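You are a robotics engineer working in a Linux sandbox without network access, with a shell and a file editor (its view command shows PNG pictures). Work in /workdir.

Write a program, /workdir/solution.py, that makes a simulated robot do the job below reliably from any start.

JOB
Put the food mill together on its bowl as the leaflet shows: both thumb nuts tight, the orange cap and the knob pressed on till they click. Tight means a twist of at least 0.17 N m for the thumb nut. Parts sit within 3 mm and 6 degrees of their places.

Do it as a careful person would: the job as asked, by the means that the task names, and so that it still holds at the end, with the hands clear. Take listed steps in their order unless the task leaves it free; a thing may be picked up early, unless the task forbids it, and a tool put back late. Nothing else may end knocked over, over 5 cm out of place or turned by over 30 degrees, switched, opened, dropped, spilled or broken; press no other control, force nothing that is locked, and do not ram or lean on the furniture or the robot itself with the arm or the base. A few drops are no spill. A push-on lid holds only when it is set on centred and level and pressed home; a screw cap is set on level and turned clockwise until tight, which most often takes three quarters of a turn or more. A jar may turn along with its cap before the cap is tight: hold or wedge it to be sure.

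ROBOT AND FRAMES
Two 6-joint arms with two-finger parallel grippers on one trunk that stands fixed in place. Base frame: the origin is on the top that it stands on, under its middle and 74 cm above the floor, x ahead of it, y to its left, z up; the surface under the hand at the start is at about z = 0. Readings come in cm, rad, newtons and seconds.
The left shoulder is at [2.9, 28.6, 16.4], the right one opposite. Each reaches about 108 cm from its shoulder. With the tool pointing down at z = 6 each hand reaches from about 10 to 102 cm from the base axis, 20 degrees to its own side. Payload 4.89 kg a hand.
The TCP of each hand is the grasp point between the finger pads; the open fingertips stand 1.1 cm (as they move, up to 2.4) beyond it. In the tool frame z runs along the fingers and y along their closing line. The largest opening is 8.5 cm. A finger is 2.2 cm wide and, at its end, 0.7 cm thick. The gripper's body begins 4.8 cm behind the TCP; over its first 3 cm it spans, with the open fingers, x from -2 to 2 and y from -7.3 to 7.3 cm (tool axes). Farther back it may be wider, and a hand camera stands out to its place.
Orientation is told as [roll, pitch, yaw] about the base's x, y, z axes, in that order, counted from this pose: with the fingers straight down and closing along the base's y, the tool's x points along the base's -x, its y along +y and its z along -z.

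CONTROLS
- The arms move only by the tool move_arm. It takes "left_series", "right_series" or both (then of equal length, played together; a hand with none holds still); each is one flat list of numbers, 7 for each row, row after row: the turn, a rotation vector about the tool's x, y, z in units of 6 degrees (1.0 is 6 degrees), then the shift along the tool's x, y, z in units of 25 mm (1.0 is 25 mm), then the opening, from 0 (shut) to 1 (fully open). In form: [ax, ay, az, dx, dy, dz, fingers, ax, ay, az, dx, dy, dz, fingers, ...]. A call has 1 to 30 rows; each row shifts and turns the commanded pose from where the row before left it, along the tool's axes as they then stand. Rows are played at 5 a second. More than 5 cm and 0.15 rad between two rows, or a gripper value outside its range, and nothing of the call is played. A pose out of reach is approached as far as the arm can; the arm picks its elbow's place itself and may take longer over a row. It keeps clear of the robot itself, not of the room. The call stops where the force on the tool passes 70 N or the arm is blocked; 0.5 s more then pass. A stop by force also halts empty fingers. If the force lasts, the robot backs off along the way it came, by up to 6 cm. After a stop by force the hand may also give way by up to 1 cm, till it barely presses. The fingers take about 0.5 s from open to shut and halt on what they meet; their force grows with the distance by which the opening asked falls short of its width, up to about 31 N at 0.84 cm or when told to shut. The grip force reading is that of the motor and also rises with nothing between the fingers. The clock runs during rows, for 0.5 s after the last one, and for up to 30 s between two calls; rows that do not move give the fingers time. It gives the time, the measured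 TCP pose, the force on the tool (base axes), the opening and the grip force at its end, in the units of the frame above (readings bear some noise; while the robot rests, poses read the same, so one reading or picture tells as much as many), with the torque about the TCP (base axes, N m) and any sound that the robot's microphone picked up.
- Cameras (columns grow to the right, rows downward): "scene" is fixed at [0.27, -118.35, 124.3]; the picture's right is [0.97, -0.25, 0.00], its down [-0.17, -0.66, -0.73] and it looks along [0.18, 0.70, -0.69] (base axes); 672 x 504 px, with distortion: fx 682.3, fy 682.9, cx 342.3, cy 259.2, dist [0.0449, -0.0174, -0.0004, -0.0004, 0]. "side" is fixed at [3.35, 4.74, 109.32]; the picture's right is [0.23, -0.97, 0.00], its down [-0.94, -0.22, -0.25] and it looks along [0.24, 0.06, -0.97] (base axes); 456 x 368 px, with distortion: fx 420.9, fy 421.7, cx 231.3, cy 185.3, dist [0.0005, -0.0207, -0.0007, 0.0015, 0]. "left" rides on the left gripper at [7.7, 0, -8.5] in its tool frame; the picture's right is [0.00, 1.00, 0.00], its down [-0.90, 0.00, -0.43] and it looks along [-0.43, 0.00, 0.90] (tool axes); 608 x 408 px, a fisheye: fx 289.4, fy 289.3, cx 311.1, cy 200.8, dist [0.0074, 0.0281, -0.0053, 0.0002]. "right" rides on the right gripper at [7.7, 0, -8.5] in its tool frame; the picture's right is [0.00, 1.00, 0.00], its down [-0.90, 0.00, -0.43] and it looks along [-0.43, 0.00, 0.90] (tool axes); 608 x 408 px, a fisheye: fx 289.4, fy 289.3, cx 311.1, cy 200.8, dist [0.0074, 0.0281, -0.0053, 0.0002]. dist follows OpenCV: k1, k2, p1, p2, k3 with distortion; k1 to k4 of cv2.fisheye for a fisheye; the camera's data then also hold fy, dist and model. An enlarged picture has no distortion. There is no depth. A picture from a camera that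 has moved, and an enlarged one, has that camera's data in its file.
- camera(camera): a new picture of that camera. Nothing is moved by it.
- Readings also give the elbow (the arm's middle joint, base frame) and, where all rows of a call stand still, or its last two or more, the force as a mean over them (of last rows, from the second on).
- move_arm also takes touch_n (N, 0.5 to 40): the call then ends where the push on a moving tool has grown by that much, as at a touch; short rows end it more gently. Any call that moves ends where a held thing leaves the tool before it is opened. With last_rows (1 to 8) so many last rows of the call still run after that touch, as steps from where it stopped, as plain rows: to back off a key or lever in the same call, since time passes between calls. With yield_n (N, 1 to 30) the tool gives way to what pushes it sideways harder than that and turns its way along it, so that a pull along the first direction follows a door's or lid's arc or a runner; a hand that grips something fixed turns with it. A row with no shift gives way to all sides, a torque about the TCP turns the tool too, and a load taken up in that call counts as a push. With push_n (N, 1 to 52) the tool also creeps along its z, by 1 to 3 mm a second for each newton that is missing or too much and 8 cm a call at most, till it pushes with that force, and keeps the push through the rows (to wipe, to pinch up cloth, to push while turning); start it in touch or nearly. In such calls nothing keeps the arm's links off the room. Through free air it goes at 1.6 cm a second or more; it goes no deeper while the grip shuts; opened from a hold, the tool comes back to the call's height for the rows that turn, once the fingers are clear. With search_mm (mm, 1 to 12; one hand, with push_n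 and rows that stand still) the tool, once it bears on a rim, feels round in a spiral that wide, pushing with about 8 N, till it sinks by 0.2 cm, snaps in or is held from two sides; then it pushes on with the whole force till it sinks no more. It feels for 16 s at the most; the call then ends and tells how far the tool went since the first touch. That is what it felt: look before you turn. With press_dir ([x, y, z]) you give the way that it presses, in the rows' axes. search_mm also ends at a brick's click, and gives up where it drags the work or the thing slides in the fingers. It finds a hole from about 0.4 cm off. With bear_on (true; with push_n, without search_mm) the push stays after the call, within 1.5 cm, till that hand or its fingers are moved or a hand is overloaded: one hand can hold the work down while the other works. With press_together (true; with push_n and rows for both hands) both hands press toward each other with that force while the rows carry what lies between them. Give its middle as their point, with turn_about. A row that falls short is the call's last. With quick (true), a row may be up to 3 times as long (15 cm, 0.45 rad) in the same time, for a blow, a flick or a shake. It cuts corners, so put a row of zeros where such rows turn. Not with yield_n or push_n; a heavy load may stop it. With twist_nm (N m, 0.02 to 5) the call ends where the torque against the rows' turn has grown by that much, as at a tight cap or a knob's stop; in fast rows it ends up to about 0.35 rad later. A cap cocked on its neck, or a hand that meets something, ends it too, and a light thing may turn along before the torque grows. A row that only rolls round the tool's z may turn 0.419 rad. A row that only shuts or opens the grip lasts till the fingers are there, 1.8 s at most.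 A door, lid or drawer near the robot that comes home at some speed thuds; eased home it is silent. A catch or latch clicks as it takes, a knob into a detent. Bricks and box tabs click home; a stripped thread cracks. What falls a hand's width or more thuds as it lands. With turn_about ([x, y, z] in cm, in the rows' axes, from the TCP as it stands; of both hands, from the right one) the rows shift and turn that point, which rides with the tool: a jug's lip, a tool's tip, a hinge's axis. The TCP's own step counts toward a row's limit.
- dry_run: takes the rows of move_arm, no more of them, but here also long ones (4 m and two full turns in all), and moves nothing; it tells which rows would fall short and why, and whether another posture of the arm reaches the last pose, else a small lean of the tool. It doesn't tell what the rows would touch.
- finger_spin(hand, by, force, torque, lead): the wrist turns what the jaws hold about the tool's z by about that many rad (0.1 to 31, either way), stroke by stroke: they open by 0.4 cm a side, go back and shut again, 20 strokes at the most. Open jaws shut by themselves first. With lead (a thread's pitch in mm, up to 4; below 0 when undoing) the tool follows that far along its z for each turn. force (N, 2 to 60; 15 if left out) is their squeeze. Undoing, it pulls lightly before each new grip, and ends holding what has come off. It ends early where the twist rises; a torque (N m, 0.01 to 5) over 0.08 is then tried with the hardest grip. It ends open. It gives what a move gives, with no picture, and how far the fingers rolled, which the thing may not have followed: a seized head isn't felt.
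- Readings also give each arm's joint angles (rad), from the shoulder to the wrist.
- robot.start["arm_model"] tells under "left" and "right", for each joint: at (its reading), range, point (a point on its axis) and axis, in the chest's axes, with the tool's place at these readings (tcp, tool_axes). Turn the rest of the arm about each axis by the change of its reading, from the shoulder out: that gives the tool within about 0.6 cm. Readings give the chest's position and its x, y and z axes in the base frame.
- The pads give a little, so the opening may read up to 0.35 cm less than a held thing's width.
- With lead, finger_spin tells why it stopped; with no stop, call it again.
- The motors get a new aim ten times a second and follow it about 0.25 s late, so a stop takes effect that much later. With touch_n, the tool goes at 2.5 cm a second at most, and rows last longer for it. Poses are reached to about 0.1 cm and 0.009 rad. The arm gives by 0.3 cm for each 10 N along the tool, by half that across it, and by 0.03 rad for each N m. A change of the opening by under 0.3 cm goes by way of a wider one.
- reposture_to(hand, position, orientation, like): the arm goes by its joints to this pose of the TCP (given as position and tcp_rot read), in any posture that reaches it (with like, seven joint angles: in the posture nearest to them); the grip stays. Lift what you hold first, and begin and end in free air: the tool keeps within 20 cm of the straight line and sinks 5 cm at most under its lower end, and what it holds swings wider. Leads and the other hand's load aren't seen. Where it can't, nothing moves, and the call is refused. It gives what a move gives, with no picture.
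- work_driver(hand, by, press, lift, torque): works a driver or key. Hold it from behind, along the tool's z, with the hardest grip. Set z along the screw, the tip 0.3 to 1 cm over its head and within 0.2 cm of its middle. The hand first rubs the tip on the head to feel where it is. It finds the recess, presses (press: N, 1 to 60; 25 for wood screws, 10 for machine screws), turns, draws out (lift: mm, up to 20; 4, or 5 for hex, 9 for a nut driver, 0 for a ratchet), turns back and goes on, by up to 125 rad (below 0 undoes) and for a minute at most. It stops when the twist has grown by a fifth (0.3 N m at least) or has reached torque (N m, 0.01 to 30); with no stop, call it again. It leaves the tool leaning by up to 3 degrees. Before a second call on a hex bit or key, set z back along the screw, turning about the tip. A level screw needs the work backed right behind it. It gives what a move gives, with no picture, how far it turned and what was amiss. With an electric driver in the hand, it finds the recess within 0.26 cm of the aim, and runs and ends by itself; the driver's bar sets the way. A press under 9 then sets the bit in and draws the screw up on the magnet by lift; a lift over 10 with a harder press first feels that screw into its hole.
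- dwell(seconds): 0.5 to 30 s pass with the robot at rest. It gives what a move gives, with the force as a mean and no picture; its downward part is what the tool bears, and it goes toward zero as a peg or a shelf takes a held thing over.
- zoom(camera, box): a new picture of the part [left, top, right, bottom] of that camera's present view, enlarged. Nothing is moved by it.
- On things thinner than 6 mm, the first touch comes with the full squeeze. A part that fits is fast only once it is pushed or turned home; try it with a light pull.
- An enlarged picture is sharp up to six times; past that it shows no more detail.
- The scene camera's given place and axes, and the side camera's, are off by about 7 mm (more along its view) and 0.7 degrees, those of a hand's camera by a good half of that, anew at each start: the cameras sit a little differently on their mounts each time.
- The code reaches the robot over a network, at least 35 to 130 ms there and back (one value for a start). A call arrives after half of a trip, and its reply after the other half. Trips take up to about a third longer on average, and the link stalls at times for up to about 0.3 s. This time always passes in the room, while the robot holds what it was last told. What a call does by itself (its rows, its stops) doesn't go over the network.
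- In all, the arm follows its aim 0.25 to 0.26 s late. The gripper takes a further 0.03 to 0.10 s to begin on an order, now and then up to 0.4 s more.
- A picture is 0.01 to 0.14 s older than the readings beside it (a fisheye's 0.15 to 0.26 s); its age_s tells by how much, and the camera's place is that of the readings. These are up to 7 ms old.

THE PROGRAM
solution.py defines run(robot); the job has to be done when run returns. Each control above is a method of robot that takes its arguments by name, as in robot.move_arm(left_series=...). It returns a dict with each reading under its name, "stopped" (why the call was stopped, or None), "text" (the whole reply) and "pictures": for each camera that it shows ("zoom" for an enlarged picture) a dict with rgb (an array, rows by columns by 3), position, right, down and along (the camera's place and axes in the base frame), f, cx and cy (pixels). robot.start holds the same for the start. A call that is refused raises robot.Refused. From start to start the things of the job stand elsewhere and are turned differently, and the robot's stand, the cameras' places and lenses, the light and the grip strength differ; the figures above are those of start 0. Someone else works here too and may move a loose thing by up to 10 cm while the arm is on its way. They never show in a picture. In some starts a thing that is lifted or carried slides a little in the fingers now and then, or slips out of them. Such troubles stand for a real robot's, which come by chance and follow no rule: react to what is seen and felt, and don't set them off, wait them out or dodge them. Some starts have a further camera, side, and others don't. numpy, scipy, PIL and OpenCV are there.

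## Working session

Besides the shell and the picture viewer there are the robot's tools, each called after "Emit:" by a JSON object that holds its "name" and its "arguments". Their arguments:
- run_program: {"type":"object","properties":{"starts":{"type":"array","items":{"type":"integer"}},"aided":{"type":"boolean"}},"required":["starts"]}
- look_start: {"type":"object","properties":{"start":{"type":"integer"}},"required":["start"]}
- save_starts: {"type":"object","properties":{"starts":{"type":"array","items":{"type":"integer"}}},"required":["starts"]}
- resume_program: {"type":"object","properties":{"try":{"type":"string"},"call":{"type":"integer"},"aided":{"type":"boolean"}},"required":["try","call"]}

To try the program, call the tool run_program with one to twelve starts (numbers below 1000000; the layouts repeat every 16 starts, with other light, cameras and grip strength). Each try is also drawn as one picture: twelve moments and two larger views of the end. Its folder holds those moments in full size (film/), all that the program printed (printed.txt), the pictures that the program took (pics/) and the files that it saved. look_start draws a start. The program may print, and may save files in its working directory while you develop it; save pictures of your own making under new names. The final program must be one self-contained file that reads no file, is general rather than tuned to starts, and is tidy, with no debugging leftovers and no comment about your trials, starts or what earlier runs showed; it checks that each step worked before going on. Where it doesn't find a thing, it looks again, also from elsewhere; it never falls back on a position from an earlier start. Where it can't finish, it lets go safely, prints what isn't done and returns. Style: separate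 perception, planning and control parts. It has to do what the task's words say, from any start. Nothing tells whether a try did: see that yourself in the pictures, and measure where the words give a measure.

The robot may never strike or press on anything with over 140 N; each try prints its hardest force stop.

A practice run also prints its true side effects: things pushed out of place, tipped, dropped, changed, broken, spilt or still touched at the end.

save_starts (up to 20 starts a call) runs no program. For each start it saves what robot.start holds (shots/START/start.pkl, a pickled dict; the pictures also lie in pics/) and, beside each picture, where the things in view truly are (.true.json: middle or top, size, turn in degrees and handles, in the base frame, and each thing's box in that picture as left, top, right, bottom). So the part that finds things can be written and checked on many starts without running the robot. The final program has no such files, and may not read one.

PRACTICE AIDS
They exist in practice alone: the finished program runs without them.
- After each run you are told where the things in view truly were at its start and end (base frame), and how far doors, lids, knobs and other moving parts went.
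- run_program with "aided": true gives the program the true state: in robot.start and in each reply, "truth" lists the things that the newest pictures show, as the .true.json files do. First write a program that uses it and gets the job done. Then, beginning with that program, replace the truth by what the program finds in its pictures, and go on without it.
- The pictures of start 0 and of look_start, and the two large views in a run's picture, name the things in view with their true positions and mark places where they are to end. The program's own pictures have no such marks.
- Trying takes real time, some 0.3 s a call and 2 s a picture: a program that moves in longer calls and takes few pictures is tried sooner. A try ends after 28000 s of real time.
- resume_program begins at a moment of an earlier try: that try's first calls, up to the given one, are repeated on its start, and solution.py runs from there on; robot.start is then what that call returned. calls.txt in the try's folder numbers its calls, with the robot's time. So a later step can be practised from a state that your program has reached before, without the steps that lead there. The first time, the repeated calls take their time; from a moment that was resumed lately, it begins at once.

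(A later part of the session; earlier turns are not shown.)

```bash
cd /workdir; cat src/s3_plan.py
```

```text
# =============================================================================
# Planning: kinematics, clearance, routes, viewpoints and grips
# =============================================================================

FULL_OPENING = 8.54
FINGERS_DOWN = turn(y=np.pi)


def fingertip(width):
    """How far the fingertips stand beyond the TCP at this opening."""
    return 2.4 - 1.3 * ((width - 0.8) / 7.7) ** 2


def hand_balls(width):
    """Rows of x, y, z and radius that fill the hand, in the tool frame."""
    y, tip = width / 2, fingertip(width)
    half = [(x, y + 0.38, tip - 0.38, 0.38) for x in (-0.8, 0, 0.8)]
    half += [(x, y + 0.65, tip - z, 0.65) for x in (-0.5, 0.5) for z in (1.05, 1.9, 2.8, 3.7)]
    half += [(x, y + 1.0, tip - 5.5, 1.1) for x in (-1, 1)]
    half += [(0, y + 1.9, tip - 5.3, 1.4), (0, min(y + 3.2, 5.9), tip - 7, 1.7), (0, 4.6, -7.6, 2.6)]
    body = [(0, 0, -7.2, 2.6), (0, 0, -10, 4.6), (8.5, 0, -10.2, 3.4), (5.5, 0, -11.5, 2.8), (-4.7, 0, -10, 3.2)]
    return np.concatenate([half, np.multiply(half, [1, -1, 1, 1]), body])


def finger_gap(width):
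    """Points that fill the room between the fingers, so that nothing is ever straddled."""
    return np.array(list(itertools.product([0], np.linspace(-0.5, 0.5, 9) * width, (fingertip(0) - 0.3, 0, -2, -4))))


def hand_mesh(width):
    """What the hand hides from its own camera."""
    y, tip = width / 2, fingertip(width)
    fingers = [((-1.15, 1.15), (y - 0.05, y + 0.85), (tip - 2, tip)),
               ((-1.15, 1.15), (y - 0.05, y + 1.4), (tip - 4.5, tip - 2)),
               ((-1.9, 1.9), (y - 0.6, min(y + 3.4, 7.4)), (-8, tip - 4.3))]
    return Mesh(block((-1.7, 1.7), (-5, 5), (-9, -5.4)),
                *(block(xs, np.multiply(ys, side), zs) for xs, ys, zs in fingers for side in (-1, 1)))


def carried(tools, balls):
    """For each tool pose, where these balls of the tool frame are."""
    moved = np.tile(np.asarray(balls, float), (len(tools), 1, 1))
    moved[..., :3] = np.einsum("nij,nkj->nki", tools[:, :3, :3], moved[..., :3]) + tools[:, None, :3, 3]
    return moved


def as_balls(points, radius):
    return np.concatenate([points, np.full((*np.shape(points)[:-1], 1), radius)], -1)


class Arm:
    """One arm with its elbow up.

    A state holds the TCP's position, the level part of the tool's z and the last joint's angle,
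    so that a straight line between two states never runs into that joint's limit.
    """

    UPPER, FORE, OFFSET, WRIST, TOOL = 42.5, 39.2, 13.4, 10.0, 24.2
    ROLL_LIMIT = 2.95

    def __init__(self, base):
        self.base = np.asarray(base, float)

    def skeleton(self, positions, axes):
        """The wrist's centre and link, the joints before it, and whether the arm reaches."""
        side = -np.sign(self.base[1])
        centre = positions - self.TOOL * axes
        x, y, _ = (centre - self.base).T
        span = np.hypot(x, y)
        heading = np.arctan2(y, x) - side * np.arcsin(np.minimum(self.OFFSET / span, 1))
        ahead = np.stack([np.cos(heading), np.sin(heading), 0 * heading], 1)
        left = np.cross(UP, ahead)
        link = np.cross(axes, left)
        wrist = centre - self.WRIST * unit(link) - self.OFFSET * side * left
        out, height = ((wrist - self.base) * ahead).sum(1), wrist[:, 2] - self.base[2]
        reach = np.hypot(out, height)
        fold = (self.UPPER ** 2 + reach ** 2 - self.FORE ** 2) / (2 * self.UPPER * reach)
        rise = np.arctan2(height, out) + np.arccos(np.clip(fold, -1, 1))
        elbow = self.base + self.UPPER * (np.cos(rise)[:, None] * ahead + np.sin(rise)[:, None] * UP)
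        reached = ((span > self.OFFSET + 4) & (reach > 16.2) & (reach < self.UPPER + self.FORE - 3)
                   & (rise < 2.9) & (np.linalg.norm(link, axis=1) > 0.4) & (axes[:, 2] < -0.3))
        return centre, unit(link), wrist, elbow, side * left, reached

    def states(self, tools):
        positions, axes = tools[:, :3, 3], tools[:, :3, 2]
        zero = -self.skeleton(positions, axes)[1]
        x = tools[:, :3, 0]
        roll = np.arctan2((np.cross(zero, x) * axes).sum(1), (zero * x).sum(1))
        return np.column_stack([positions, axes[:, :2], roll])

    def tools(self, states):
        down = -np.sqrt(np.maximum(1 - (states[:, 3:5] ** 2).sum(1), 0))
        axes = unit(np.column_stack([states[:, 3:5], down]))
        zero = -self.skeleton(states[:, :3], axes)[1]
        x = np.cos(states[:, 5:]) * zero + np.sin(states[:, 5:]) * np.cross(axes, zero)
        tools = np.tile(np.eye(4), (len(states), 1, 1))
        tools[:, :3] = np.stack([x, np.cross(axes, x), axes, states[:, :3]], -1)
        return tools

    def balls(self, tools, width):
        """For each tool pose, balls that fill the upper arm, forearm, wrist and hand."""
        axes = tools[:, :3, 2]
        centre, link, wrist, elbow, inward, reached = self.skeleton(tools[:, :3, 3], axes)
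        base = np.broadcast_to(self.base, elbow.shape)

        def chain(start, end, count, radius):
            return as_balls(np.linspace(start, end, count, axis=1), radius)

        upper = [chain(base - 12 * UP, base, 3, 7.0), chain(base, base + 15 * inward, 3, 6.5),
                 chain(base + 13.8 * inward, elbow + 13.8 * inward, 10, 5.0),
                 chain(elbow, elbow + 15 * inward, 3, 6.5)]
        fore = [chain(elbow, wrist, 9, 4.5)]
        joint = [chain(wrist - 2 * inward, wrist + 13 * inward, 4, 4.6),
                 chain(centre - 12 * link, centre, 4, 4.6), chain(centre - 2 * axes, centre + 11 * axes, 4, 4.6)]
        reached &= np.abs(self.states(tools)[:, 5]) < self.ROLL_LIMIT
        groups = [np.concatenate(group, 1) for group in (upper, fore, joint)]
        return [*groups, carried(tools, hand_balls(width))], reached

    def all_balls(self, tool, width):
        return np.concatenate(self.balls(tool[None], width)[0], 1)[0]


def ball_gaps(first, second):
    apart = np.linalg.norm(first[:, :, None, :3] - second[:, None, :, :3], axis=-1)
    return (apart - first[:, :, None, 3] - second[:, None, :, 3]).min((1, 2))


class Space:
    """Tells how clear one arm is of the room, the things, the other arm and itself."""

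    AMPLE = 3.0
    FINGER_ZONE = [(0, y, z, 3.4) for y in (-2.4, 2.4) for z in (1.5, -2.5)]  # which the robot keeps clear of itself

    def __init__(self, arm, room, things, other_arm, variety=0.0):
        self.arm, self.room, self.things, self.other_arm, self.variety = arm, room, things, other_arm, variety
        self.boxes = room.boxes()
        clouds = [apply(thing.pose, thing.part.mesh.cloud) for thing in things]
        self.tree = cKDTree(np.concatenate([[-UP], *clouds]), balanced_tree=False, compact_nodes=False)

    def beside(self, other_arm):
        """The same space with the other arm elsewhere."""
        space = copy.copy(self)
        space.other_arm = other_arm
        return space

    def without(self, thing):
        return Space(self.arm, self.room, [other for other in self.things if other is not thing], self.other_arm)

    def varied(self, costs):
        """The costs with some chance added, so that a second attempt differs from the first."""
        return costs + self.variety * RANDOM.random(np.shape(costs))

    def gaps_of(self, balls):
        """The clearance of each ball from the room and the things."""
        centres, radii = balls[..., :3], balls[..., 3]
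        gaps = np.full(radii.shape, self.AMPLE)
        for frame, low, high in self.boxes:
            local = apply(inverse(frame), centres)
            beyond = np.maximum(low - local, local - high)
            outside = np.linalg.norm(np.maximum(beyond, 0), axis=-1) + np.minimum(beyond.max(-1), 0)
            gaps = np.minimum(gaps, outside - radii)
        for chosen in (radii <= 1.5, radii > 1.5):
            near = chosen & (centres[..., 2] - radii < self.tree.maxes[2] + self.AMPLE)
            if near.any():
                distances = self.tree.query(centres[near], distance_upper_bound=radii[near].max() + self.AMPLE)[0]
                gaps[near] = np.minimum(gaps[near], distances - radii[near])
        return gaps

    def gaps(self, tools, width, load=None):
        """The clearance at each tool pose, given points of what the hand holds in the tool frame."""
        tools = np.reshape(tools, (-1, 4, 4))
        (upper, fore, joint, hand), reached = self.arm.balls(tools, width)
        bulk = np.concatenate([joint, hand[:, hand[0, :, 3] > 1.2], hand[:, :1]], 1)
        if load is not None:
            points = carried(tools, as_balls(load, 0.2))
            hand, bulk = np.concatenate([hand, points], 1), np.concatenate([bulk, points[:, ::8]], 1)
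        wide = np.concatenate([bulk, carried(tools, self.FINGER_ZONE)], 1)
        gaps = [self.gaps_of(np.concatenate([upper[:, 9:], fore, joint], 1)).min(1) - 0.5,
                self.gaps_of(hand).min(1),
                ball_gaps(wide, upper) - 1, ball_gaps(wide[:, joint.shape[1]:], fore) - 1,
                ball_gaps(np.concatenate([upper[:, -6:], fore, bulk], 1), self.other_arm[None]) - 2]
        return np.where(reached, np.min(gaps, 0), -self.AMPLE)


STATE_SCALE = np.array([1, 1, 1, 25, 25, 8])
STATE_RANGE = [0, -50, 4, -0.8, -0.8, -2.9], [55, 50, 36, 0.8, 0.8, 2.9]
CRUISING_HEIGHT = 14.0


def state_distance(first, second):
    return np.linalg.norm((second - first) * STATE_SCALE, axis=-1)


def between(first, second, spacing):
    return np.linspace(first, second, int(state_distance(first, second) / spacing) + 2)


def shortest_way(ends, nodes, clear):
    """The corners of the best clear way between the ends by way of the nodes, or None. Low travel costs more."""
    nodes = np.concatenate([ends, nodes[clear(nodes)]])
    shortfall = np.maximum(CRUISING_HEIGHT - nodes[:, 2], 0)
    level = np.linalg.norm(nodes[:, None, :2] - nodes[:, :2], axis=-1)
    costs = state_distance(nodes[:, None], nodes) + 3 + level * (shortfall[:, None] + shortfall) / 12
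    checked = set()
    for _ in range(250):
        before = dijkstra(costs, indices=1, return_predecessors=True)[1]
        if before[0] < 0:
            break
        path = [0]
        while path[-1] != 1:
            path.append(before[path[-1]])
        for a, b in zip(path, path[1:]):
            if (a, b) not in checked and not clear(between(nodes[a], nodes[b], 1.2)).all():
                costs[a, b] = costs[b, a] = np.inf
                break
            checked.add((a, b))
        else:
            return nodes[path]
    return None


def explore(ends, clear):
    """Grows a tree of short steps from each end, and returns the nodes of the first way that joins them."""
    def nearest(tree, state):
        return tree[np.argmin(state_distance(np.array([way[-1] for way in tree]), state))]

    trees = [[[end]] for end in ends]
    for _ in range(1200):
        own, other = trees = trees[::-1]
        aim = RANDOM.uniform(*STATE_RANGE)
        way = nearest(own, aim)
        node = way[-1] + (aim - way[-1]) * min(RANDOM.uniform(2, 8) / state_distance(way[-1], aim), 1)
        if clear(between(way[-1], node, 1.2)).all():
            own.append([*way, node])
            facing = nearest(other, node)
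            if clear(between(node, facing[-1], 1.2)).all():
                return np.array([*way, node, *facing])
    return ends


def plan_route(space, start, goal, width, load):
    """The corner states of a clear way between two tool poses, with as wide a margin as can be had."""
    ends = space.arm.states(np.array([start, goal]))
    ends[:, 5] = np.clip(ends[:, 5], 0.01 - Arm.ROLL_LIMIT, Arm.ROLL_LIMIT - 0.01)
    end_gaps = space.gaps(space.arm.tools(ends), width, load)
    if end_gaps[1] < 0:
        raise Trouble("there is no room for the arm where it is to go")

    def clear(margin, states):
        away = state_distance(states[:, None], ends)
        needed = np.minimum((end_gaps - 0.2 + 0.1 * margin * away).min(1), margin)
        return space.gaps(space.arm.tools(states), width, load) >= needed

    near_ends = np.unique([end * [1, 1, 1, lean, lean, 1] + [-back, 0, up, 0, 0, 0] for end in ends for lean in (1, 0)
                           for back in (0, 7, 15, 24) for up in (0, 3, 7, 12, 19)], axis=0)
    for margin, exploring in ((1.8, False), (1.2, False), (1.2, True), (0.5, False), (0.5, True)):
        test = partial(clear, margin)
        corners = shortest_way(ends, explore(ends, test) if exploring else near_ends, test)
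        if corners is not None:
            return corners
    raise Trouble("there is no clear way for the arm")


SLANTS = -np.radians([5, 20, 35, 50, 62])


def plan_viewpoint(space, start, point, size, tilt, width, load, avoid):
    """A tool pose near `start` that shows what is round the point, from another side than the eyes to avoid."""
    distance = 16 + size
    off_axis = turn(x=0.15) @ shift(z=distance)
    tools = np.array([shift(*point) @ turn(z=azimuth) @ turn(x=np.pi + slant) @ inverse(CAMERA_MOUNT @ off_axis)
                      for slant in SLANTS for azimuth in np.radians(np.arange(0, 360, 15))])
    sights = unit((tools @ CAMERA_MOUNT)[:, :3, 3] - point)
    costs = state_distance(space.arm.states(start[None]), space.arm.states(tools))
    costs += 60 * np.abs(np.arccos(sights[:, 2]) - tilt)
    for eye in avoid:
        costs += 300 * np.maximum(0.6 - np.arccos(np.clip(sights @ unit(eye - point), -1, 1)), 0)
    line = point + np.linspace(size + 1.5, distance - 2, 12)[:, None, None] * sights
    hindrance = space.gaps_of(as_balls(line, 0)).min(0)
    gaps = space.gaps(tools, width, load)
    costs += 40 * np.maximum(1.4 - hindrance, 0) + 10 * (space.AMPLE - gaps)
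    if gaps.max() < 0.5:
        raise Trouble("there is no room to look from")
    return tools[np.argmin(np.where(gaps >= min(gaps.max(), 1.5), space.varied(costs), np.inf))]


FINGER_PLAY = 1.7
LIFT = 3.0
SAG = 2.0  # how far a carried thing may slide down unseen
HOVER = SAG + 1.4
AWKWARD = 200  # the cost of a grip in which a part cannot be stood on the bench
PITCHES = (0, 15, -15, 30, -30, 45, -45)


def grip_sites(part, anywhere):
    """Frames on the part where the fingers can close along y. Those for putting it on come first."""
    if part is HOPPER:
        along_wall = shift(0, 6.46, part.grip_height) @ turn(x=-0.24)
        return [turn(z=way * angle) @ along_wall @ turn(z=flip)
                for angle in np.radians([5, 25, 45, 62, 118, 135, 152]) for way in (1, -1) for flip in (0, np.pi)]
    all_round = [turn(z=yaw) for yaw in np.radians(range(0, 360, 15))]
    across = all_round[::12]
    sites = [shift(z=part.grip_height) @ side for side in (across if part in (BRIDGE, CRANK) else all_round)]
    if anywhere and part is BRIDGE:
        sites += [shift(x, 0, part.grip_height) @ side for x in (-7.5, -4, 4, 7.5) for side in across]
    if anywhere and part is CRANK:
        sites += [shift(CRANK_ARM, 0, 2.3) @ side for side in all_round]
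    if anywhere and part in (NUT, CAP):
        sites += [shift(z=0.55) @ turn(y=np.pi) @ side for side in all_round]
    return sites


def grips_on(part, pitches, anywhere=False):
    """Tool poses in the part's frame, by site and by style of grip, and what speaks against each."""
    styles = list(itertools.product(pitches, enumerate(part.grip_depths)))
    sites = np.array(grip_sites(part, anywhere))
    offsets = [turn(y=np.radians(pitch)) @ FINGERS_DOWN @ shift(z=depth - fingertip(part.width))
               for pitch, (_, depth) in styles]
    style_costs = np.array([15 * rank + abs(pitch) / 2 for pitch, (rank, _) in styles])
    spare = np.arange(len(sites)) >= len(grip_sites(part, False))
    return sites[:, None] @ offsets, style_costs + 40 * spare[:, None]


def width_at(part, grip):
    """How thick the part is between the pads at this grip."""
    x, y, z = apply(inverse(grip), part.mesh.cloud).T
    between_pads = (np.abs(x) < 1.1) & (np.abs(y) < (part.width + FINGER_PLAY) / 2) & (z < fingertip(part.width))
    return np.ptp(y[between_pads])


def stand_off(part):
    """How far the open hand backs away from a grip to be clear of the part."""
    return part.mesh.high[2] - part.grip_height + part.grip_depths[0] + 2.5


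def grip_costs(space, tools, part, lift):
    """What speaks against gripping or letting go at each tool pose; infinite where it is blocked."""
    shape, tools = tools.shape[:-2], tools.reshape(-1, 4, 4)
    opening = part.width + FINGER_PLAY
    backed = tools @ shift(z=-stand_off(part))
    gaps = np.where(tools[:, 2, 2] < -0.3, np.inf, 0)
    for moved in (tools, backed, shift(z=lift) @ tools, (tools + backed) / 2, shift(z=lift / 2) @ tools):
        free = gaps > 0.12
        if free.any():
            gaps[free] = np.minimum(gaps[free], space.gaps(moved[free], opening))
    free = gaps > 0.12
    costs = np.full(len(tools), np.inf)
    if free.any():
        body = space.gaps(backed[free], opening)
        roll = np.abs(space.arm.states(tools[free])[:, 5])
        costs[free] = 40 * np.maximum(0.35 - gaps[free], 0) + 8 * np.maximum(2 - body, 0) + 3 * roll
    return space.varied(costs).reshape(shape)


def taking_costs(space, thing, grips):
    """The same for taking the thing by these grips, where the closing fingers must not catch anything else."""
    tools = thing.pose @ grips
    costs = grip_costs(space, tools, thing.part, LIFT)
    free = np.isfinite(costs)
    if free.any():
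        around = space.without(thing)
        gaps = np.min([around.gaps_of(carried(shift(z=up) @ tools[free], hand_balls(thing.part.width + play))).min(1)
                       for play, up in ((FINGER_PLAY, 0), (0, 0), (0, LIFT / 2), (0, LIFT))], 0)
        costs[free] += np.where(gaps > 0.05, 80 * np.maximum(0.35 - gaps, 0), np.inf)
    return costs


@dataclass
class Transfer:
    """A way to bring a thing to a goal."""

    cost: float
    grip: np.ndarray = None  # the tool's pose in the thing's frame
    goal: np.ndarray = None


def bench_gap(tools, part):
    """How far the hand would be above a bare bench when it lets go of the part at these poses."""
    balls = hand_balls(part.width + FINGER_PLAY)
    heights = tools[..., 2, :3] @ balls[:, :3].T + tools[..., 2, 3:] - balls[:, 3]
    return np.where(tools[..., 2, 2] < -0.45, heights.min(-1), -0.5)


def plan_grip(space, thing, straight=False):
    """The best grip on the thing where it is, if need be aslant or with the edges of the pads.

    One that has fallen is always gripped aslant, so that it can be stood up.
    """
    pitches = (0,) if straight else PITCHES if lean_of(thing.pose) < 1 else (45, -45, 60, -60, 90, -90, 115, -115)
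    centred, style_costs = grips_on(thing.part, pitches, anywhere=True)
    best = Transfer(np.inf)
    for aside in (0,) if straight or thing.part is HOPPER else (0, 0.5, -0.5):
        grips = centred @ shift(x=aside)
        costs = taking_costs(space, thing, grips) + style_costs + 30 * abs(aside)
        costs += AWKWARD * (bench_gap(grips, thing.part) < 0.1)
        if costs.min() < best.cost:
            best = Transfer(costs.min(), grips.reshape(-1, 4, 4)[costs.argmin()])
        if best.cost < 45 + 2 * space.variety:
            break
    return best


def plan_transfer(here, there, thing, goal, pitches):
    """The best grip that suits both the thing's place in one space and the goal in the other."""
    part = thing.part
    grips, style_costs = grips_on(part, pitches)
    taking = taking_costs(here, thing, grips) + style_costs
    useful = np.isfinite(taking).any(0)
    if not useful.any():
        return Transfer(np.inf)
    grips, taking = grips[:, useful], taking[:, useful]
    costs = taking[:, None] + grip_costs(there, goal @ grips, part, part.travel + HOVER)
    if part.period > np.pi:
        costs[~np.eye(len(grips), dtype=bool)] = np.inf
    first, second, style = np.unravel_index(costs.argmin(), costs.shape)
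    grip = grips[first, style]
    reach = np.linalg.norm(thing.middle - here.arm.base)
    return Transfer(costs.min() + reach / 4, grip, goal @ grips[second, style] @ inverse(grip))


def plan_rests(space, part, grip, taken, near):
    """Poses on the bench or in a tray that the held part can be let go in, the roomy and near ones first.

    It is stood up if the grip allows. If not, it is laid on its side, or else put as it was when it was taken.
    """
    closing = np.arctan2(grip[0, 1], grip[1, 1])
    on_side = [rest @ turn(z=closing + half) for rest in part.other_rests[:1] for half in (0, np.pi)]
    as_taken = shift(*-taken[:2, 3], -apply(taken, part.mesh.cloud)[:, 2].min()) @ taken
    choices = [np.eye(4), *(() if part is PADDLE else on_side)]
    rest = next((rest for rest in choices if bench_gap(rest @ grip, part) > -0.2), as_taken)
    rest = shift(z=max(0.25 - bench_gap(rest @ grip, part), 0)) @ rest
    ways = np.array([turn(z=yaw) @ rest for yaw in np.radians(range(0, 360, 30))])
    spots = np.array(list(itertools.product(np.arange(12, 50, 2.0), np.arange(-50, 56, 2.0), [0.0])))
    outlines = np.array([apply(way, part.mesh.landmarks[:16]) for way in ways])
    in_the_way = []
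    for thing in space.things:
        cloud = thing.part.mesh.cloud
        if thing.part in TRAYS:
            spots[(np.abs(apply(inverse(thing.pose), spots)) < thing.part.mesh.high)[:, :2].all(1), 2] = TRAY_FLOOR
            cloud = cloud[cloud[:, 2] > TRAY_FLOOR + 0.1]
        in_the_way.append(apply(thing.pose, cloud[::2])[:, :2])
    room = cKDTree(np.concatenate(in_the_way)).query((spots[:, None, None] + outlines)[..., :2])[0].min(-1)
    room[space.gaps_of(as_balls(spots + 12 * UP, 9)) < 0] = 0
    tried = []
    for index in np.argsort(np.linalg.norm(spots - near, axis=1) + 6 * np.maximum(6 - room.max(1), 0)):
        if room[index].max() > 1.2 and all(np.linalg.norm(spots[index] - spot) > 3 for spot in tried):
            tried.append(spots[index])
            goals = (shift(*spots[index]) @ ways)[room[index] > 1.2]
            costs = grip_costs(space, goals @ grip, part, LIFT)
            yield from (goals[best] for best in np.argsort(costs)[:3] if np.isfinite(costs[best]))


HANDLE_WIDTH, HANDLE_OPENING, HANDLE_STAND_OFF = 2.2, 5.0, 5.0
HANDLE_GRIPS = np.array([shift(*HANDLE) @ turn(z=way * np.pi / 2) @ turn(y=-way * pitch) @ FINGERS_DOWN
                         @ shift(z=1.4 - fingertip(HANDLE_WIDTH))
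                         for pitch in np.radians([45, 30, 60]) for way in (1, -1)])
SPIN_ROLLS = np.linspace(-1.1, 2.8, 11)  # where the last joint passes while it spins a nut


def plan_hold(holder_space, worker_space, hopper):
    """The grip on the hopper's handle that leaves the other hand most room to spin the nuts, and that room."""
    tools = hopper @ HANDLE_GRIPS
    own = np.min([holder_space.gaps(tools @ shift(z=-back), HANDLE_OPENING) for back in (0, HANDLE_STAND_OFF)], 0)
    over_nuts = apply(hopper, [(x, 0, z) for x in (STUD, -STUD) for z in (10.3, 13.0)])
    states = [[*point, 0, 0, roll] for point in over_nuts for roll in SPIN_ROLLS]
    spinning = worker_space.arm.tools(np.array(states))
    rooms = np.full(len(tools), -np.inf)
    for index in np.flatnonzero(own > 0.3):
        space = worker_space.beside(holder_space.arm.all_balls(tools[index], HANDLE_OPENING))
        rooms[index] = min(space.gaps(spinning, 3.6).min(), 0.5) + 0.1 * min(own[index], 1)
    best = np.argmax(np.round(rooms, 2))
    return HANDLE_GRIPS[best], rooms[best]
```

```bash
cd /workdir; cat src/s4_ctrl.py; sed -n 1,330p src/s5_job.py
```

```text
# =============================================================================
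# Control: moving, gripping, feeling and taking pictures
# =============================================================================

class Hand:
    """One arm with its gripper and camera. Each move starts from the measured pose."""

    def __init__(self, robot, side, sounds):
        self.robot, self.side, self.sounds = robot, side, sounds
        start = robot.start
        self.arm = Arm(np.add(start["chest position"], start["arm_model"][side]["point"][0]))
        self.lens = start["pictures"][side]
        self.optics = Optics()
        self.other = None
        self.opening = FULL_OPENING
        self.held = self.held_width = None
        self.held_at = None  # the held thing's pose in the tool frame
        self.taken = None  # its pose before it was picked up
        self.read(start)

    def read(self, reply):
        rotation = Rotation.from_euler("xyz", reply[f"{self.side}_tcp_rot"]).as_matrix()
        self.pose = pose(reply[f"{self.side}_position"], rotation) @ FINGERS_DOWN
        self.width = reply[f"{self.side}_gripper_width"]

    def call(self, control, **arguments):
        """Calls one of the robot's controls and takes in what the reply tells."""
        try:
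            reply = getattr(self.robot, control)(**arguments)
        except self.robot.Refused as refusal:
            raise Trouble(f"a call was refused: {refusal}") from refusal
        self.sounds += re.findall("snap|pop", str(reply.get("heard")))
        if "time" in reply:
            self.read(reply)
            self.other.read(reply)
            self.check_grip(reply)
            self.other.check_grip(reply)
        return reply

    def check_grip(self, reply):
        left_tool = f"({self.side} hand): the held thing left" in (reply.get("stopped") or "")
        if self.held and (left_tool or self.width < self.held_width / 2):
            thing, self.held = self.held, None
            raise Trouble(f"the {thing.part.name} slipped out of the fingers")

    @property
    def span(self):
        """How far apart the fingers are or are about to be."""
        return max(self.opening, self.width)

    @property
    def load(self):
        """Points in the tool frame that have to be kept clear along with the hand."""
        if self.held:
            cloud = self.held.part.mesh.cloud
            points = apply(self.held_at, cloud[::len(cloud) // 200 + 1])
            return np.concatenate([points, points[::2] - SAG * self.pose[2, :3]])
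        return finger_gap(self.span)

    @property
    def balls(self):
        return [group[0] for group in self.arm.balls(self.pose[None], self.span)[0]]

    def send(self, tools, **options):
        """One call that moves through the tool poses, with a row for each."""
        steps = [inverse(before) @ after for before, after in zip([self.pose, *tools], tools)]
        rows = [[*turn_vector(step) / np.radians(6), *step[:3, 3] / 2.5, self.opening / FULL_OPENING] for step in steps]
        return self.call("move_arm", **{f"{self.side}_series": np.ravel(rows).tolist()}, **options)

    def play(self, tools, **options):
        """Moves through the tool poses. Returns why the move was stopped, or None.

        Where the arm falls short, it goes back a little the way it came.
        """
        way = [self.pose, *tools]
        for first in range(0, len(tools), 30):
            reply = self.send(tools[first:first + 30], **options)
            if any("out of reach" in key for key in reply):
                reached = np.argmin(np.abs(way - self.pose).sum((1, 2)))
                self.send(steps_between(self.pose, way[max(reached - 2, 0)], 2.0, 0.1))
                raise Trouble(f"the {self.side} arm fell short")
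            if reply["stopped"]:
                return reply["stopped"]
        return None

    def line(self, goal, stride=2.0, **options):
        """Moves straight to the goal, by at most `stride` cm a row."""
        return self.play(steps_between(self.pose, goal, stride, 0.1), **options)

    def follow(self, corners):
        """Moves along a planned route, pausing at its corners."""
        stride = 3.0 if self.held else 4.4
        tools = steps_between(self.pose, self.arm.tools(corners[:1])[0], stride, 0.135)
        for first, second in zip(corners, corners[1:]):
            fine = self.arm.tools(between(first, second, 0.5))
            steps = [inverse(a) @ b for a, b in zip(fine, fine[1:])]
            pace = max(max(np.linalg.norm(s[:3, 3]) / stride, np.linalg.norm(turn_vector(s)) / 0.135) for s in steps)
            count = int(pace * len(steps)) + 1
            tools += [*self.arm.tools(np.linspace(first, second, count + 1)[1:]), fine[-1]]
        if stopped := self.play(tools):
            raise Trouble(f"the {self.side} arm was stopped: {stopped}")

    def rest(self, seconds=0.5):
        self.call("dwell", seconds=seconds)

    def creep_to(self, goal, point=(0, 0, 2), steps=3):
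        """Closes in on the goal along the tool's z so that a point of the tool is lined up.

        Every move ends a little off at random, so the sideways misses are averaged over the steps.
        """
        if np.linalg.norm(turn_vector(inverse(self.pose) @ goal)) > 0.008:
            turned = shift(*apply(self.pose, point) - apply(goal, point)) @ goal
            self.play([*steps_between(self.pose, turned, 1.0, 0.05), turned])
        for step in range(steps):
            miss = apply(goal, point) - apply(self.pose, point)
            gain = np.array([1 / (step + 1), 1 / (step + 1), 1 / (steps - step)])
            aim = shift(*gain * miss) @ self.pose
            self.play([*steps_between(self.pose, aim, 1.0, 0.05), aim])

    def feel_down(self, depth, touch=3.0, stride=0.3):
        """Goes down by that much at the most, and tells whether something was touched."""
        return bool(self.line(shift(z=-depth) @ self.pose, stride, touch_n=touch))

    def press(self, force, tools=None, **options):
        """Pushes straight down with that force, standing still or going through the tool poses."""
        down = (-UP @ self.pose[:3, :3]).tolist()
        return self.play(tools or [self.pose] * 4, push_n=force, press_dir=down, **options)

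    def spin(self, by, torque):
        """Turns a nut stroke by stroke, and tells whether the torque was reached."""
        reply = self.call("finger_spin", hand=self.side, by=by, force=15, lead=1.0, torque=torque)
        self.opening = self.width
        return "torque asked for" in (reply["stopped"] or "")

    def set_opening(self, width):
        self.opening = float(np.clip(width, 0, FULL_OPENING))
        self.play([self.pose] * 3)

    def look(self, point, radius, pause=0.5, at_load=False):
        """An enlarged picture of what lies within the radius of the point."""
        if pause:
            self.rest(pause)
        x, y, z = apply(inverse(self.pose @ self.optics.mount), point)
        lens = self.lens
        angle = np.arctan2(np.hypot(x, y), z)
        pixel = np.array([lens["cx"], lens["cy"]]) + lens["f"] * angle * unit(np.array([x, y]))
        half = np.clip(lens["f"] * np.arctan2(radius, np.linalg.norm([x, y, z])), 40, 200)
        size = np.array(lens["rgb"].shape[1::-1]) - 1
        pixel = np.clip(pixel, half, size - half)
        box = np.round([*(pixel - half), *(pixel + half)]).astype(int).tolist()
        picture = self.call("zoom", camera=self.side, box=box)["pictures"]["zoom"]
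        axes = Rotation.from_matrix(np.column_stack([picture[k] for k in ("right", "down", "along")]))
        tool = pose(self.pose[:3, 3], axes.as_matrix() @ CAMERA_MOUNT[:3, :3].T)
        arms = np.concatenate([*self.balls[:2], *self.other.balls])
        screen = [apply(tool, hand_mesh(self.width).triangles)]
        if self.held and not at_load:
            screen.append(apply(tool @ self.held_at, self.held.part.mesh.triangles))
        return View(picture, tool, self.optics, np.concatenate(screen), arms)


# =============================================================================
# The job: keeping track of the bench, handling parts and assembling the mill
# =============================================================================

class Bench:
    """What is known of the bench, and the moves and pictures that keep it fresh."""

    SURVEY_X, SURVEY_Z, PARKING_Y = 27.0, 30.0, 37.0
    GOOD_SHARE = 0.45

    def __init__(self, robot):
        self.sounds = []
        self.hands = self.left, self.right = [Hand(robot, side, self.sounds) for side in ("left", "right")]
        self.left.other, self.right.other = self.right, self.left
        self.room = Room()
        self.things = mill_things()
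        self.bowl, self.hopper, *_, self.crank, self.cap, self.knob = self.things
        self.trays = [Thing(part) for part in TRAYS]
        self.variety = 0.0

    def standing(self, *but):
        """The things whose place is known. What is in a hand has none."""
        return [thing for thing in self.things + self.trays if thing.pose is not None and thing not in but]

    @property
    def mounted(self):
        """Whether the hopper is on the bowl."""
        return self.hopper.pose is not None and self.hopper.raised

    def on_mill(self, thing):
        return self.mounted and thing.pose is not None and (thing is self.bowl or thing.raised)

    def space(self, hand, things=None):
        things = self.standing() if things is None else things
        return Space(hand.arm, self.room, things, np.concatenate(hand.other.balls), self.variety)

    def go(self, hand, goal, opening=None):
        """Takes the hand to the goal. Its fingers travel at the narrower of their old and their new opening."""
        if opening is not None and opening < hand.opening:
            hand.set_opening(opening)
        hand.follow(plan_route(self.space(hand), hand.pose, goal, hand.span, hand.load))
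        if opening is not None and opening > hand.opening:
            hand.set_opening(opening)

    def parking(self, hand):
        return shift(self.SURVEY_X, np.sign(hand.arm.base[1]) * self.PARKING_Y, self.SURVEY_Z) @ FINGERS_DOWN

    def park(self, hand):
        if not np.allclose(hand.pose, self.parking(hand), atol=0.3):
            self.go(hand, self.parking(hand))

    def views_of(self, hand, point, size, tilts, margin=1.0):
        """Goes round the point and yields a picture of it from each slant."""
        eyes = []
        for tilt in tilts:
            self.go(hand, plan_viewpoint(self.space(hand), hand.pose, point, size, tilt, hand.span, hand.load, eyes))
            view = hand.look(point, 1.05 * size + margin)
            eyes.append(view.eye)
            yield view

    def overview(self):
        """Wide pictures of the whole bench, from two places for each hand."""
        views = []
        for hand in self.hands:
            self.park(hand)
        for hand in self.hands:
            hand.set_opening(FULL_OPENING)
            side = np.sign(hand.arm.base[1])
            views.append(hand.look((24, side * (self.PARKING_Y + 22), 0), 22))
            for y in (side * self.PARKING_Y, side * 12):
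                self.go(hand, shift(self.SURVEY_X, y, self.SURVEY_Z) @ FINGERS_DOWN)
                views += [hand.look((19, y, 0), 20), hand.look((44, y, 0), 24, pause=0)]
            self.park(hand)
        return views

    def look_about(self):
        """Yields pairs of slanting pictures of one part of the bench after the other."""
        for x, y in itertools.product((self.room.back - 28, 22), (-28, -4, 20, 44)):
            hand = self.left if y > 0 else self.right
            self.park(hand.other)
            try:
                yield list(self.views_of(hand, np.array([x, y, 0.0]), 14, (0.3, 0.7)))
            except Trouble:
                continue

    def get_bearings(self):
        """Measures the room, calibrates both cameras on the bowl and finds all things."""
        for hand in self.hands:
            hand.line(shift(x=min(self.SURVEY_X - hand.pose[0, 3], 0)) @ hand.pose, stride=4)
        views = self.overview()
        for hand in self.hands:
            hand.optics.balance([view for view in views if view.optics is hand.optics])
        self.room.measure(views)
        for hand in self.hands:
            self.calibrate(hand, views)
            self.park(hand)
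        self.room.measure(views)
        self.take_stock(views)

    def calibrate(self, hand, overview):
        singles = ([view] for view in sorted(overview, key=lambda view: abs(view.eye[1])))
        for views in itertools.chain(singles, self.look_about()):
            if self.bowl.pose is None:
                Search(views[:1], self.room).find([self.bowl])
            if self.bowl.pose is not None:
                self.park(hand.other)
                close = list(self.views_of(hand, self.bowl.middle, BOWL.mesh.radius, (0.2, 0.8, 0.5, 0.8)))
                mount, frame, share = fit_mount(upright([*self.bowl.pose[:2, 3], 0]), close)
                if share > 0.58:
                    hand.optics.mount, self.bowl.pose = mount, frame
                    return
                self.bowl.pose = None
        raise Trouble("the bowl was not found")

    def take_stock(self, views):
        """Finds all loose things anew, looking again from other places for those that are missing."""
        if self.mounted:
            found = Thing(HOPPER)
            Search(views, self.room, floor=self.hopper.seat[2, 3]).find([found])
            if found.pose is not None:
                self.move_mill(found.pose)
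        mill = [thing for thing in self.things if self.on_mill(thing)]
        loose = [thing for thing in self.things + self.trays if thing not in mill]
        Search(views, self.room, mill).find(loose)
        elsewhere = self.look_about()
        while missing := [thing for thing in loose if thing.pose is None and thing.part not in TRAYS]:
            more = next(elsewhere, None)
            if more is None:
                break
            Search(more, self.room, self.standing()).find(missing)
        if self.bowl.pose is not None:
            self.bowl.pose = upright([*self.bowl.middle[:2], 0])
        self.room.clutter = 0.0
        self.room.right = min(-37, *(thing.middle[1] - thing.part.mesh.radius for thing in self.standing())) - 9

    def move_mill(self, hopper_pose):
        """Takes note of where the hopper now is on the bench, and with it the bowl and all that it carries."""
        new, old = (upright([*frame[:2, 3], 0], yaw_of(frame)) for frame in (hopper_pose, self.hopper.pose))
        for thing in [thing for thing in self.things if self.on_mill(thing)]:
            thing.pose = new @ inverse(old) @ thing.pose

    def locate(self, hand, thing):
        """Measures a thing from close by, and returns the pictures."""
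        part = thing.part
        if self.on_mill(thing):
            return self.inspect(hand, thing)
        views = []
        for view in self.views_of(hand, thing.middle, part.mesh.radius, (0.3, 0.8), margin=1.5):
            if not views:
                self.follow_trays(hand, thing)
            views.append(view)
        others = self.standing(thing)
        search = Search(views, self.room, others)
        guesses = [thing.pose, *(frame for _, frame in search.candidates(part, thing.middle)[:1])]
        spread = np.maximum(part.spread, [0, 0, 0, 0.05, 0.05, 0])
        frame, share = fit_best(part, guesses, views, spread, 1.0, reach=0.3 + part.mesh.radius / 12, others=others)
        if share < self.GOOD_SHARE or search.agreement(part, frame, views) < 0.4:
            raise Trouble(f"the {part.name} is no longer where it was")
        thing.pose, thing.score = straightened(part, frame), share
        return views

    def follow_trays(self, hand, thing):
        """Measures again a tray whose rim or fittings are close to the thing."""
        for tray in self.standing(*self.things):
            cloud = tray.part.mesh.cloud
            if np.linalg.norm(apply(tray.pose, cloud[cloud[:, 2] > 1]) - thing.middle, axis=1).min() < 4:
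                frame, share = self.refit(tray, hand.look(thing.middle, 16, pause=0), turning=0.01)
                if share > self.GOOD_SHARE:
                    tray.pose = frame

    def refit(self, thing, view, turning):
        """The thing's pose in this picture if it has only slid and turned a little, and how well that fits."""
        frame, shares = fit_pose(thing.part, thing.pose, [view], [0.5, 0.5, 1e-3, 1e-3, 1e-3, max(turning, 3e-4)],
                                 0.6, self.standing(thing), basis=pose(thing.pose[:3, 3]))
        return frame, shares[0]

    def bowl_is_there(self, hand):
        frame, share = self.refit(self.bowl, hand.look(self.bowl.middle, 10.5), turning=0)
        return share > 0.35 and np.linalg.norm(frame[:3, 3] - self.bowl.pose[:3, 3]) < 0.7

    def glance(self, hand, spot, may_turn=True):
        """Follows a slight shift of the mill by a look at that spot of it. Tells whether it was seen."""
        frame, share = self.refit(self.hopper, hand.look(apply(self.hopper.pose, spot), 10.5), 0.05 * may_turn)
        if share > self.GOOD_SHARE:
            self.move_mill(frame)
        return share > self.GOOD_SHARE

    def follow_crank(self, views):
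        """Takes note of which way the crank points, since it turns freely."""
        crank = self.crank
        hub = crank.pose[:3, 3]
        if self.on_mill(self.knob):
            x, y, _ = apply(inverse(crank.pose), self.knob.pose[:3, 3])
            crank.pose = swung(crank.pose, hub, np.arctan2(y, x))
            return
        guesses = [swung(crank.pose, hub, angle) for angle in sorted(np.linspace(-1.5, 1.5, 21), key=abs)]
        frame, share = fit_best(CRANK, guesses, views, [0.1, 0.1, 0.1, 0.03, 0.03, 0.1], 0.6,
                                others=self.standing(crank), basis=pose(hub))
        if share > 0.55 and abs(wrap(yaw_of(frame) - yaw_of(crank.pose))) > 0.03:
            crank.pose = swung(crank.pose, hub, yaw_of(frame) - yaw_of(crank.pose))

    def inspect(self, hand, *things):
        """Measures the mill and these things on it, and returns the pictures."""
        hopper = self.hopper
        wide, close = [], {thing: [] for thing in things if thing is not hopper}
        for view in self.views_of(hand, apply(hopper.pose, (0, 0, 6)), 9.0, (0.35, 0.7), margin=2.0):
            wide.append(view)
            for thing in close:
                close[thing].append(hand.look(thing.middle, thing.part.mesh.radius + 1, pause=0))
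        spread = HOPPER.spread * ([1, 1, 1, 5, 5, 1] if hopper in things else 1)
        guesses = [hopper.pose @ turn(z=yaw) for yaw in (0, 0.12, -0.12)]
        frame, hopper.score = fit_best(HOPPER, guesses, wide, spread, 0.6, reach=0.8, others=self.standing(hopper))
        if hopper.score < self.GOOD_SHARE:
            raise Trouble("the mill is not where it was")
        self.move_mill(frame)
        if hopper in things:
            hopper.pose, self.bowl.pose = frame, upright([*frame[:2, 3], 0])
        for thing, views in close.items():
            guesses = [shift(z=lift) @ thing.pose for lift in np.arange(0, min(thing.part.travel, 2.5), 0.6)]
            if thing is self.knob:
                guesses += [swung(thing.pose, self.crank.pose[:3, 3], angle) for angle in (0.15, -0.15, 0.3, -0.3)]
            spread = np.maximum(thing.part.spread * [0.5, 0.5, 0.5, 0, 0, 0.5], [0, 0, 0, 0.03, 0.03, 0])
            frame, thing.score = fit_best(thing.part, guesses, views, spread, 0.55, others=self.standing(thing))
            thing.pose = frame if thing.score > 0.35 else None
        if self.crank.seated:
            self.follow_crank(wide)
        for thing in things:
            if thing.pose is None:
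                thing.seated = False
                raise Trouble(f"the {thing.part.name} is not on the mill")
        return [*wide, *itertools.chain(*close.values())]


def straightened(part, frame):
    """The pose without its lean, if that is too slight to be measured."""
    if lean_of(frame) > 0.02 + 0.1 / part.mesh.radius:
        return frame
    middle = part.mesh.middle
    return upright(apply(frame, middle), yaw_of(frame)) @ shift(*-middle)


class Handling:
    """Picks things up, watches them in the hand and sets them down."""

    def __init__(self, bench):
        self.bench = bench

    def reach(self, hand, thing, grip, views):
        """Brings the open fingers round the thing, after a last look at it. Returns the tool's goal."""
        bench, part = self.bench, thing.part
        bench.go(hand, thing.pose @ grip @ shift(z=-stand_off(part)), part.width + FINGER_PLAY)
        views = [*views, hand.look(thing.middle, 1.05 * part.mesh.radius + 0.8)]
        frame, shares = fit_pose(part, thing.pose, views, part.spread, others=bench.standing(thing))
        if shares[-1] < 0.6 * shares[:-1].mean() and not bench.on_mill(thing):
            raise Trouble(f"the {part.name} is no longer where it was")
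        thing.pose = straightened(part, frame)
        tool = thing.pose @ grip
        if hand.line(tool @ shift(z=-1), touch_n=6) or hand.line(tool, touch_n=6):
            raise Trouble(f"the fingers met something on the way to the {part.name}")
        return tool

    def pick(self, hand, thing, grip, views):
        part = thing.part
        tool = self.reach(hand, thing, grip, views)
        hand.set_opening(0)
        width = width_at(part, grip)
        if abs(hand.width - width) > 0.45 or hand.width < width / 2:
            raise Trouble(f"the fingers did not close on the {part.name}")
        lift = max(LIFT, part.travel + 1) if self.bench.on_mill(thing) else LIFT
        along_pads = (inverse(hand.pose) @ tool)[:3, 3] * [1, 0, 1]
        hand.held, hand.held_at, hand.held_width = thing, shift(*along_pads) @ inverse(grip), hand.width
        hand.taken, thing.pose, thing.fast, thing.seated = thing.pose, None, False, False
        hand.line(shift(z=lift) @ hand.pose, stride=1)
        if self.watch_load(hand):
            sunk = hand.taken[2, 3] + lift - (hand.pose @ hand.held_at)[2, 3]
            if sunk > 0.3:
                hand.line(shift(z=sunk) @ hand.pose, stride=1)

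    @staticmethod
    def watch_load(hand):
        """Follows the held thing if it has slid between the pads or swung round them. Tells whether it was seen."""
        part = hand.held.part
        view = hand.look(apply(hand.pose @ hand.held_at, part.mesh.middle), 1.05 * part.mesh.radius + 1.5, at_load=True)
        closing = view.tool[:3, 1]
        down = unit(closing * closing[2] - UP)
        pads = pose(apply(view.tool, (0, 0, 1.5)), np.column_stack([np.cross(closing, down), closing, down]))
        spread = np.array([0.04, 0.04, 0.25, 0.01, 0.015, 0.015 if part.period else 1e-4])
        changes = [(0, 0, slide, 0, 0, 0) for slide in np.arange(0, min(1.2 * part.mesh.radius, 3), 0.4)]
        if part is HOPPER:
            spread = np.array([0.3, 0.3, 0.4, 0.04, 0.06, 0.06])
            changes += [(0, 0, 0.2, *swing) for swing in itertools.product((0, 0.08, -0.08), repeat=3)]
        elif part in (BRIDGE, CRANK, PADDLE):
            spread[4] = 0.05
            changes += [(0, 0, slide, 0, swing, 0) for slide in (0.1, 0.7) for swing in (0.15, -0.15, 0.35, -0.35)]
        guesses = (nudged(view.tool @ hand.held_at, change, pads) for change in changes)
        frame, share = fit_best(part, guesses, [view], spread, 0.62, basis=pads)
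        seen, points = inverse(view.tool) @ frame, part.mesh.landmarks
        if share > 0.35 and np.linalg.norm(apply(seen, points) - apply(hand.held_at, points), axis=1).mean() > 0.2:
            hand.held_at = seen
        return share > 0.35

    @staticmethod
    def release(hand):
        thing, hand.held = hand.held, None
        thing.pose = hand.pose @ hand.held_at
        hand.set_opening(hand.width + 1.2)
        hand.line(hand.pose @ shift(z=-stand_off(thing.part)))

    def set_down(self, hand, near, suits=lambda frame: True):
        """Lets the held thing go on a free spot of the bench near that point, if possible one that suits."""
        bench, part, grip = self.bench, hand.held.part, inverse(hand.held_at)
        space = bench.space(hand)
        options, spares = itertools.tee(goal for goal in plan_rests(space, part, grip, hand.taken, near)
                                        if space.gaps(shift(z=LIFT) @ goal @ grip, hand.span, hand.load)[0] > 0.1)
        goal = next(itertools.chain(filter(suits, options), spares), None)
        if goal is None:
            raise Trouble(f"there is no room to set the {part.name} down")
        bench.go(hand, shift(z=LIFT) @ goal @ grip)
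        hand.feel_down(LIFT + 0.3)
        self.release(hand)

    def back_off(self, hand):
        """Takes the hand out of wherever a step has left it."""
        balls = np.concatenate([hand_balls(hand.width), as_balls(hand.load, 0.2)])
        if self.bench.space(hand).gaps_of(carried(hand.pose[None], balls)).min() > 0.8:
            return
        if hand.held:
            hand.line(shift(z=hand.held.part.travel + HOVER) @ hand.pose, stride=0.6, touch_n=10)
```

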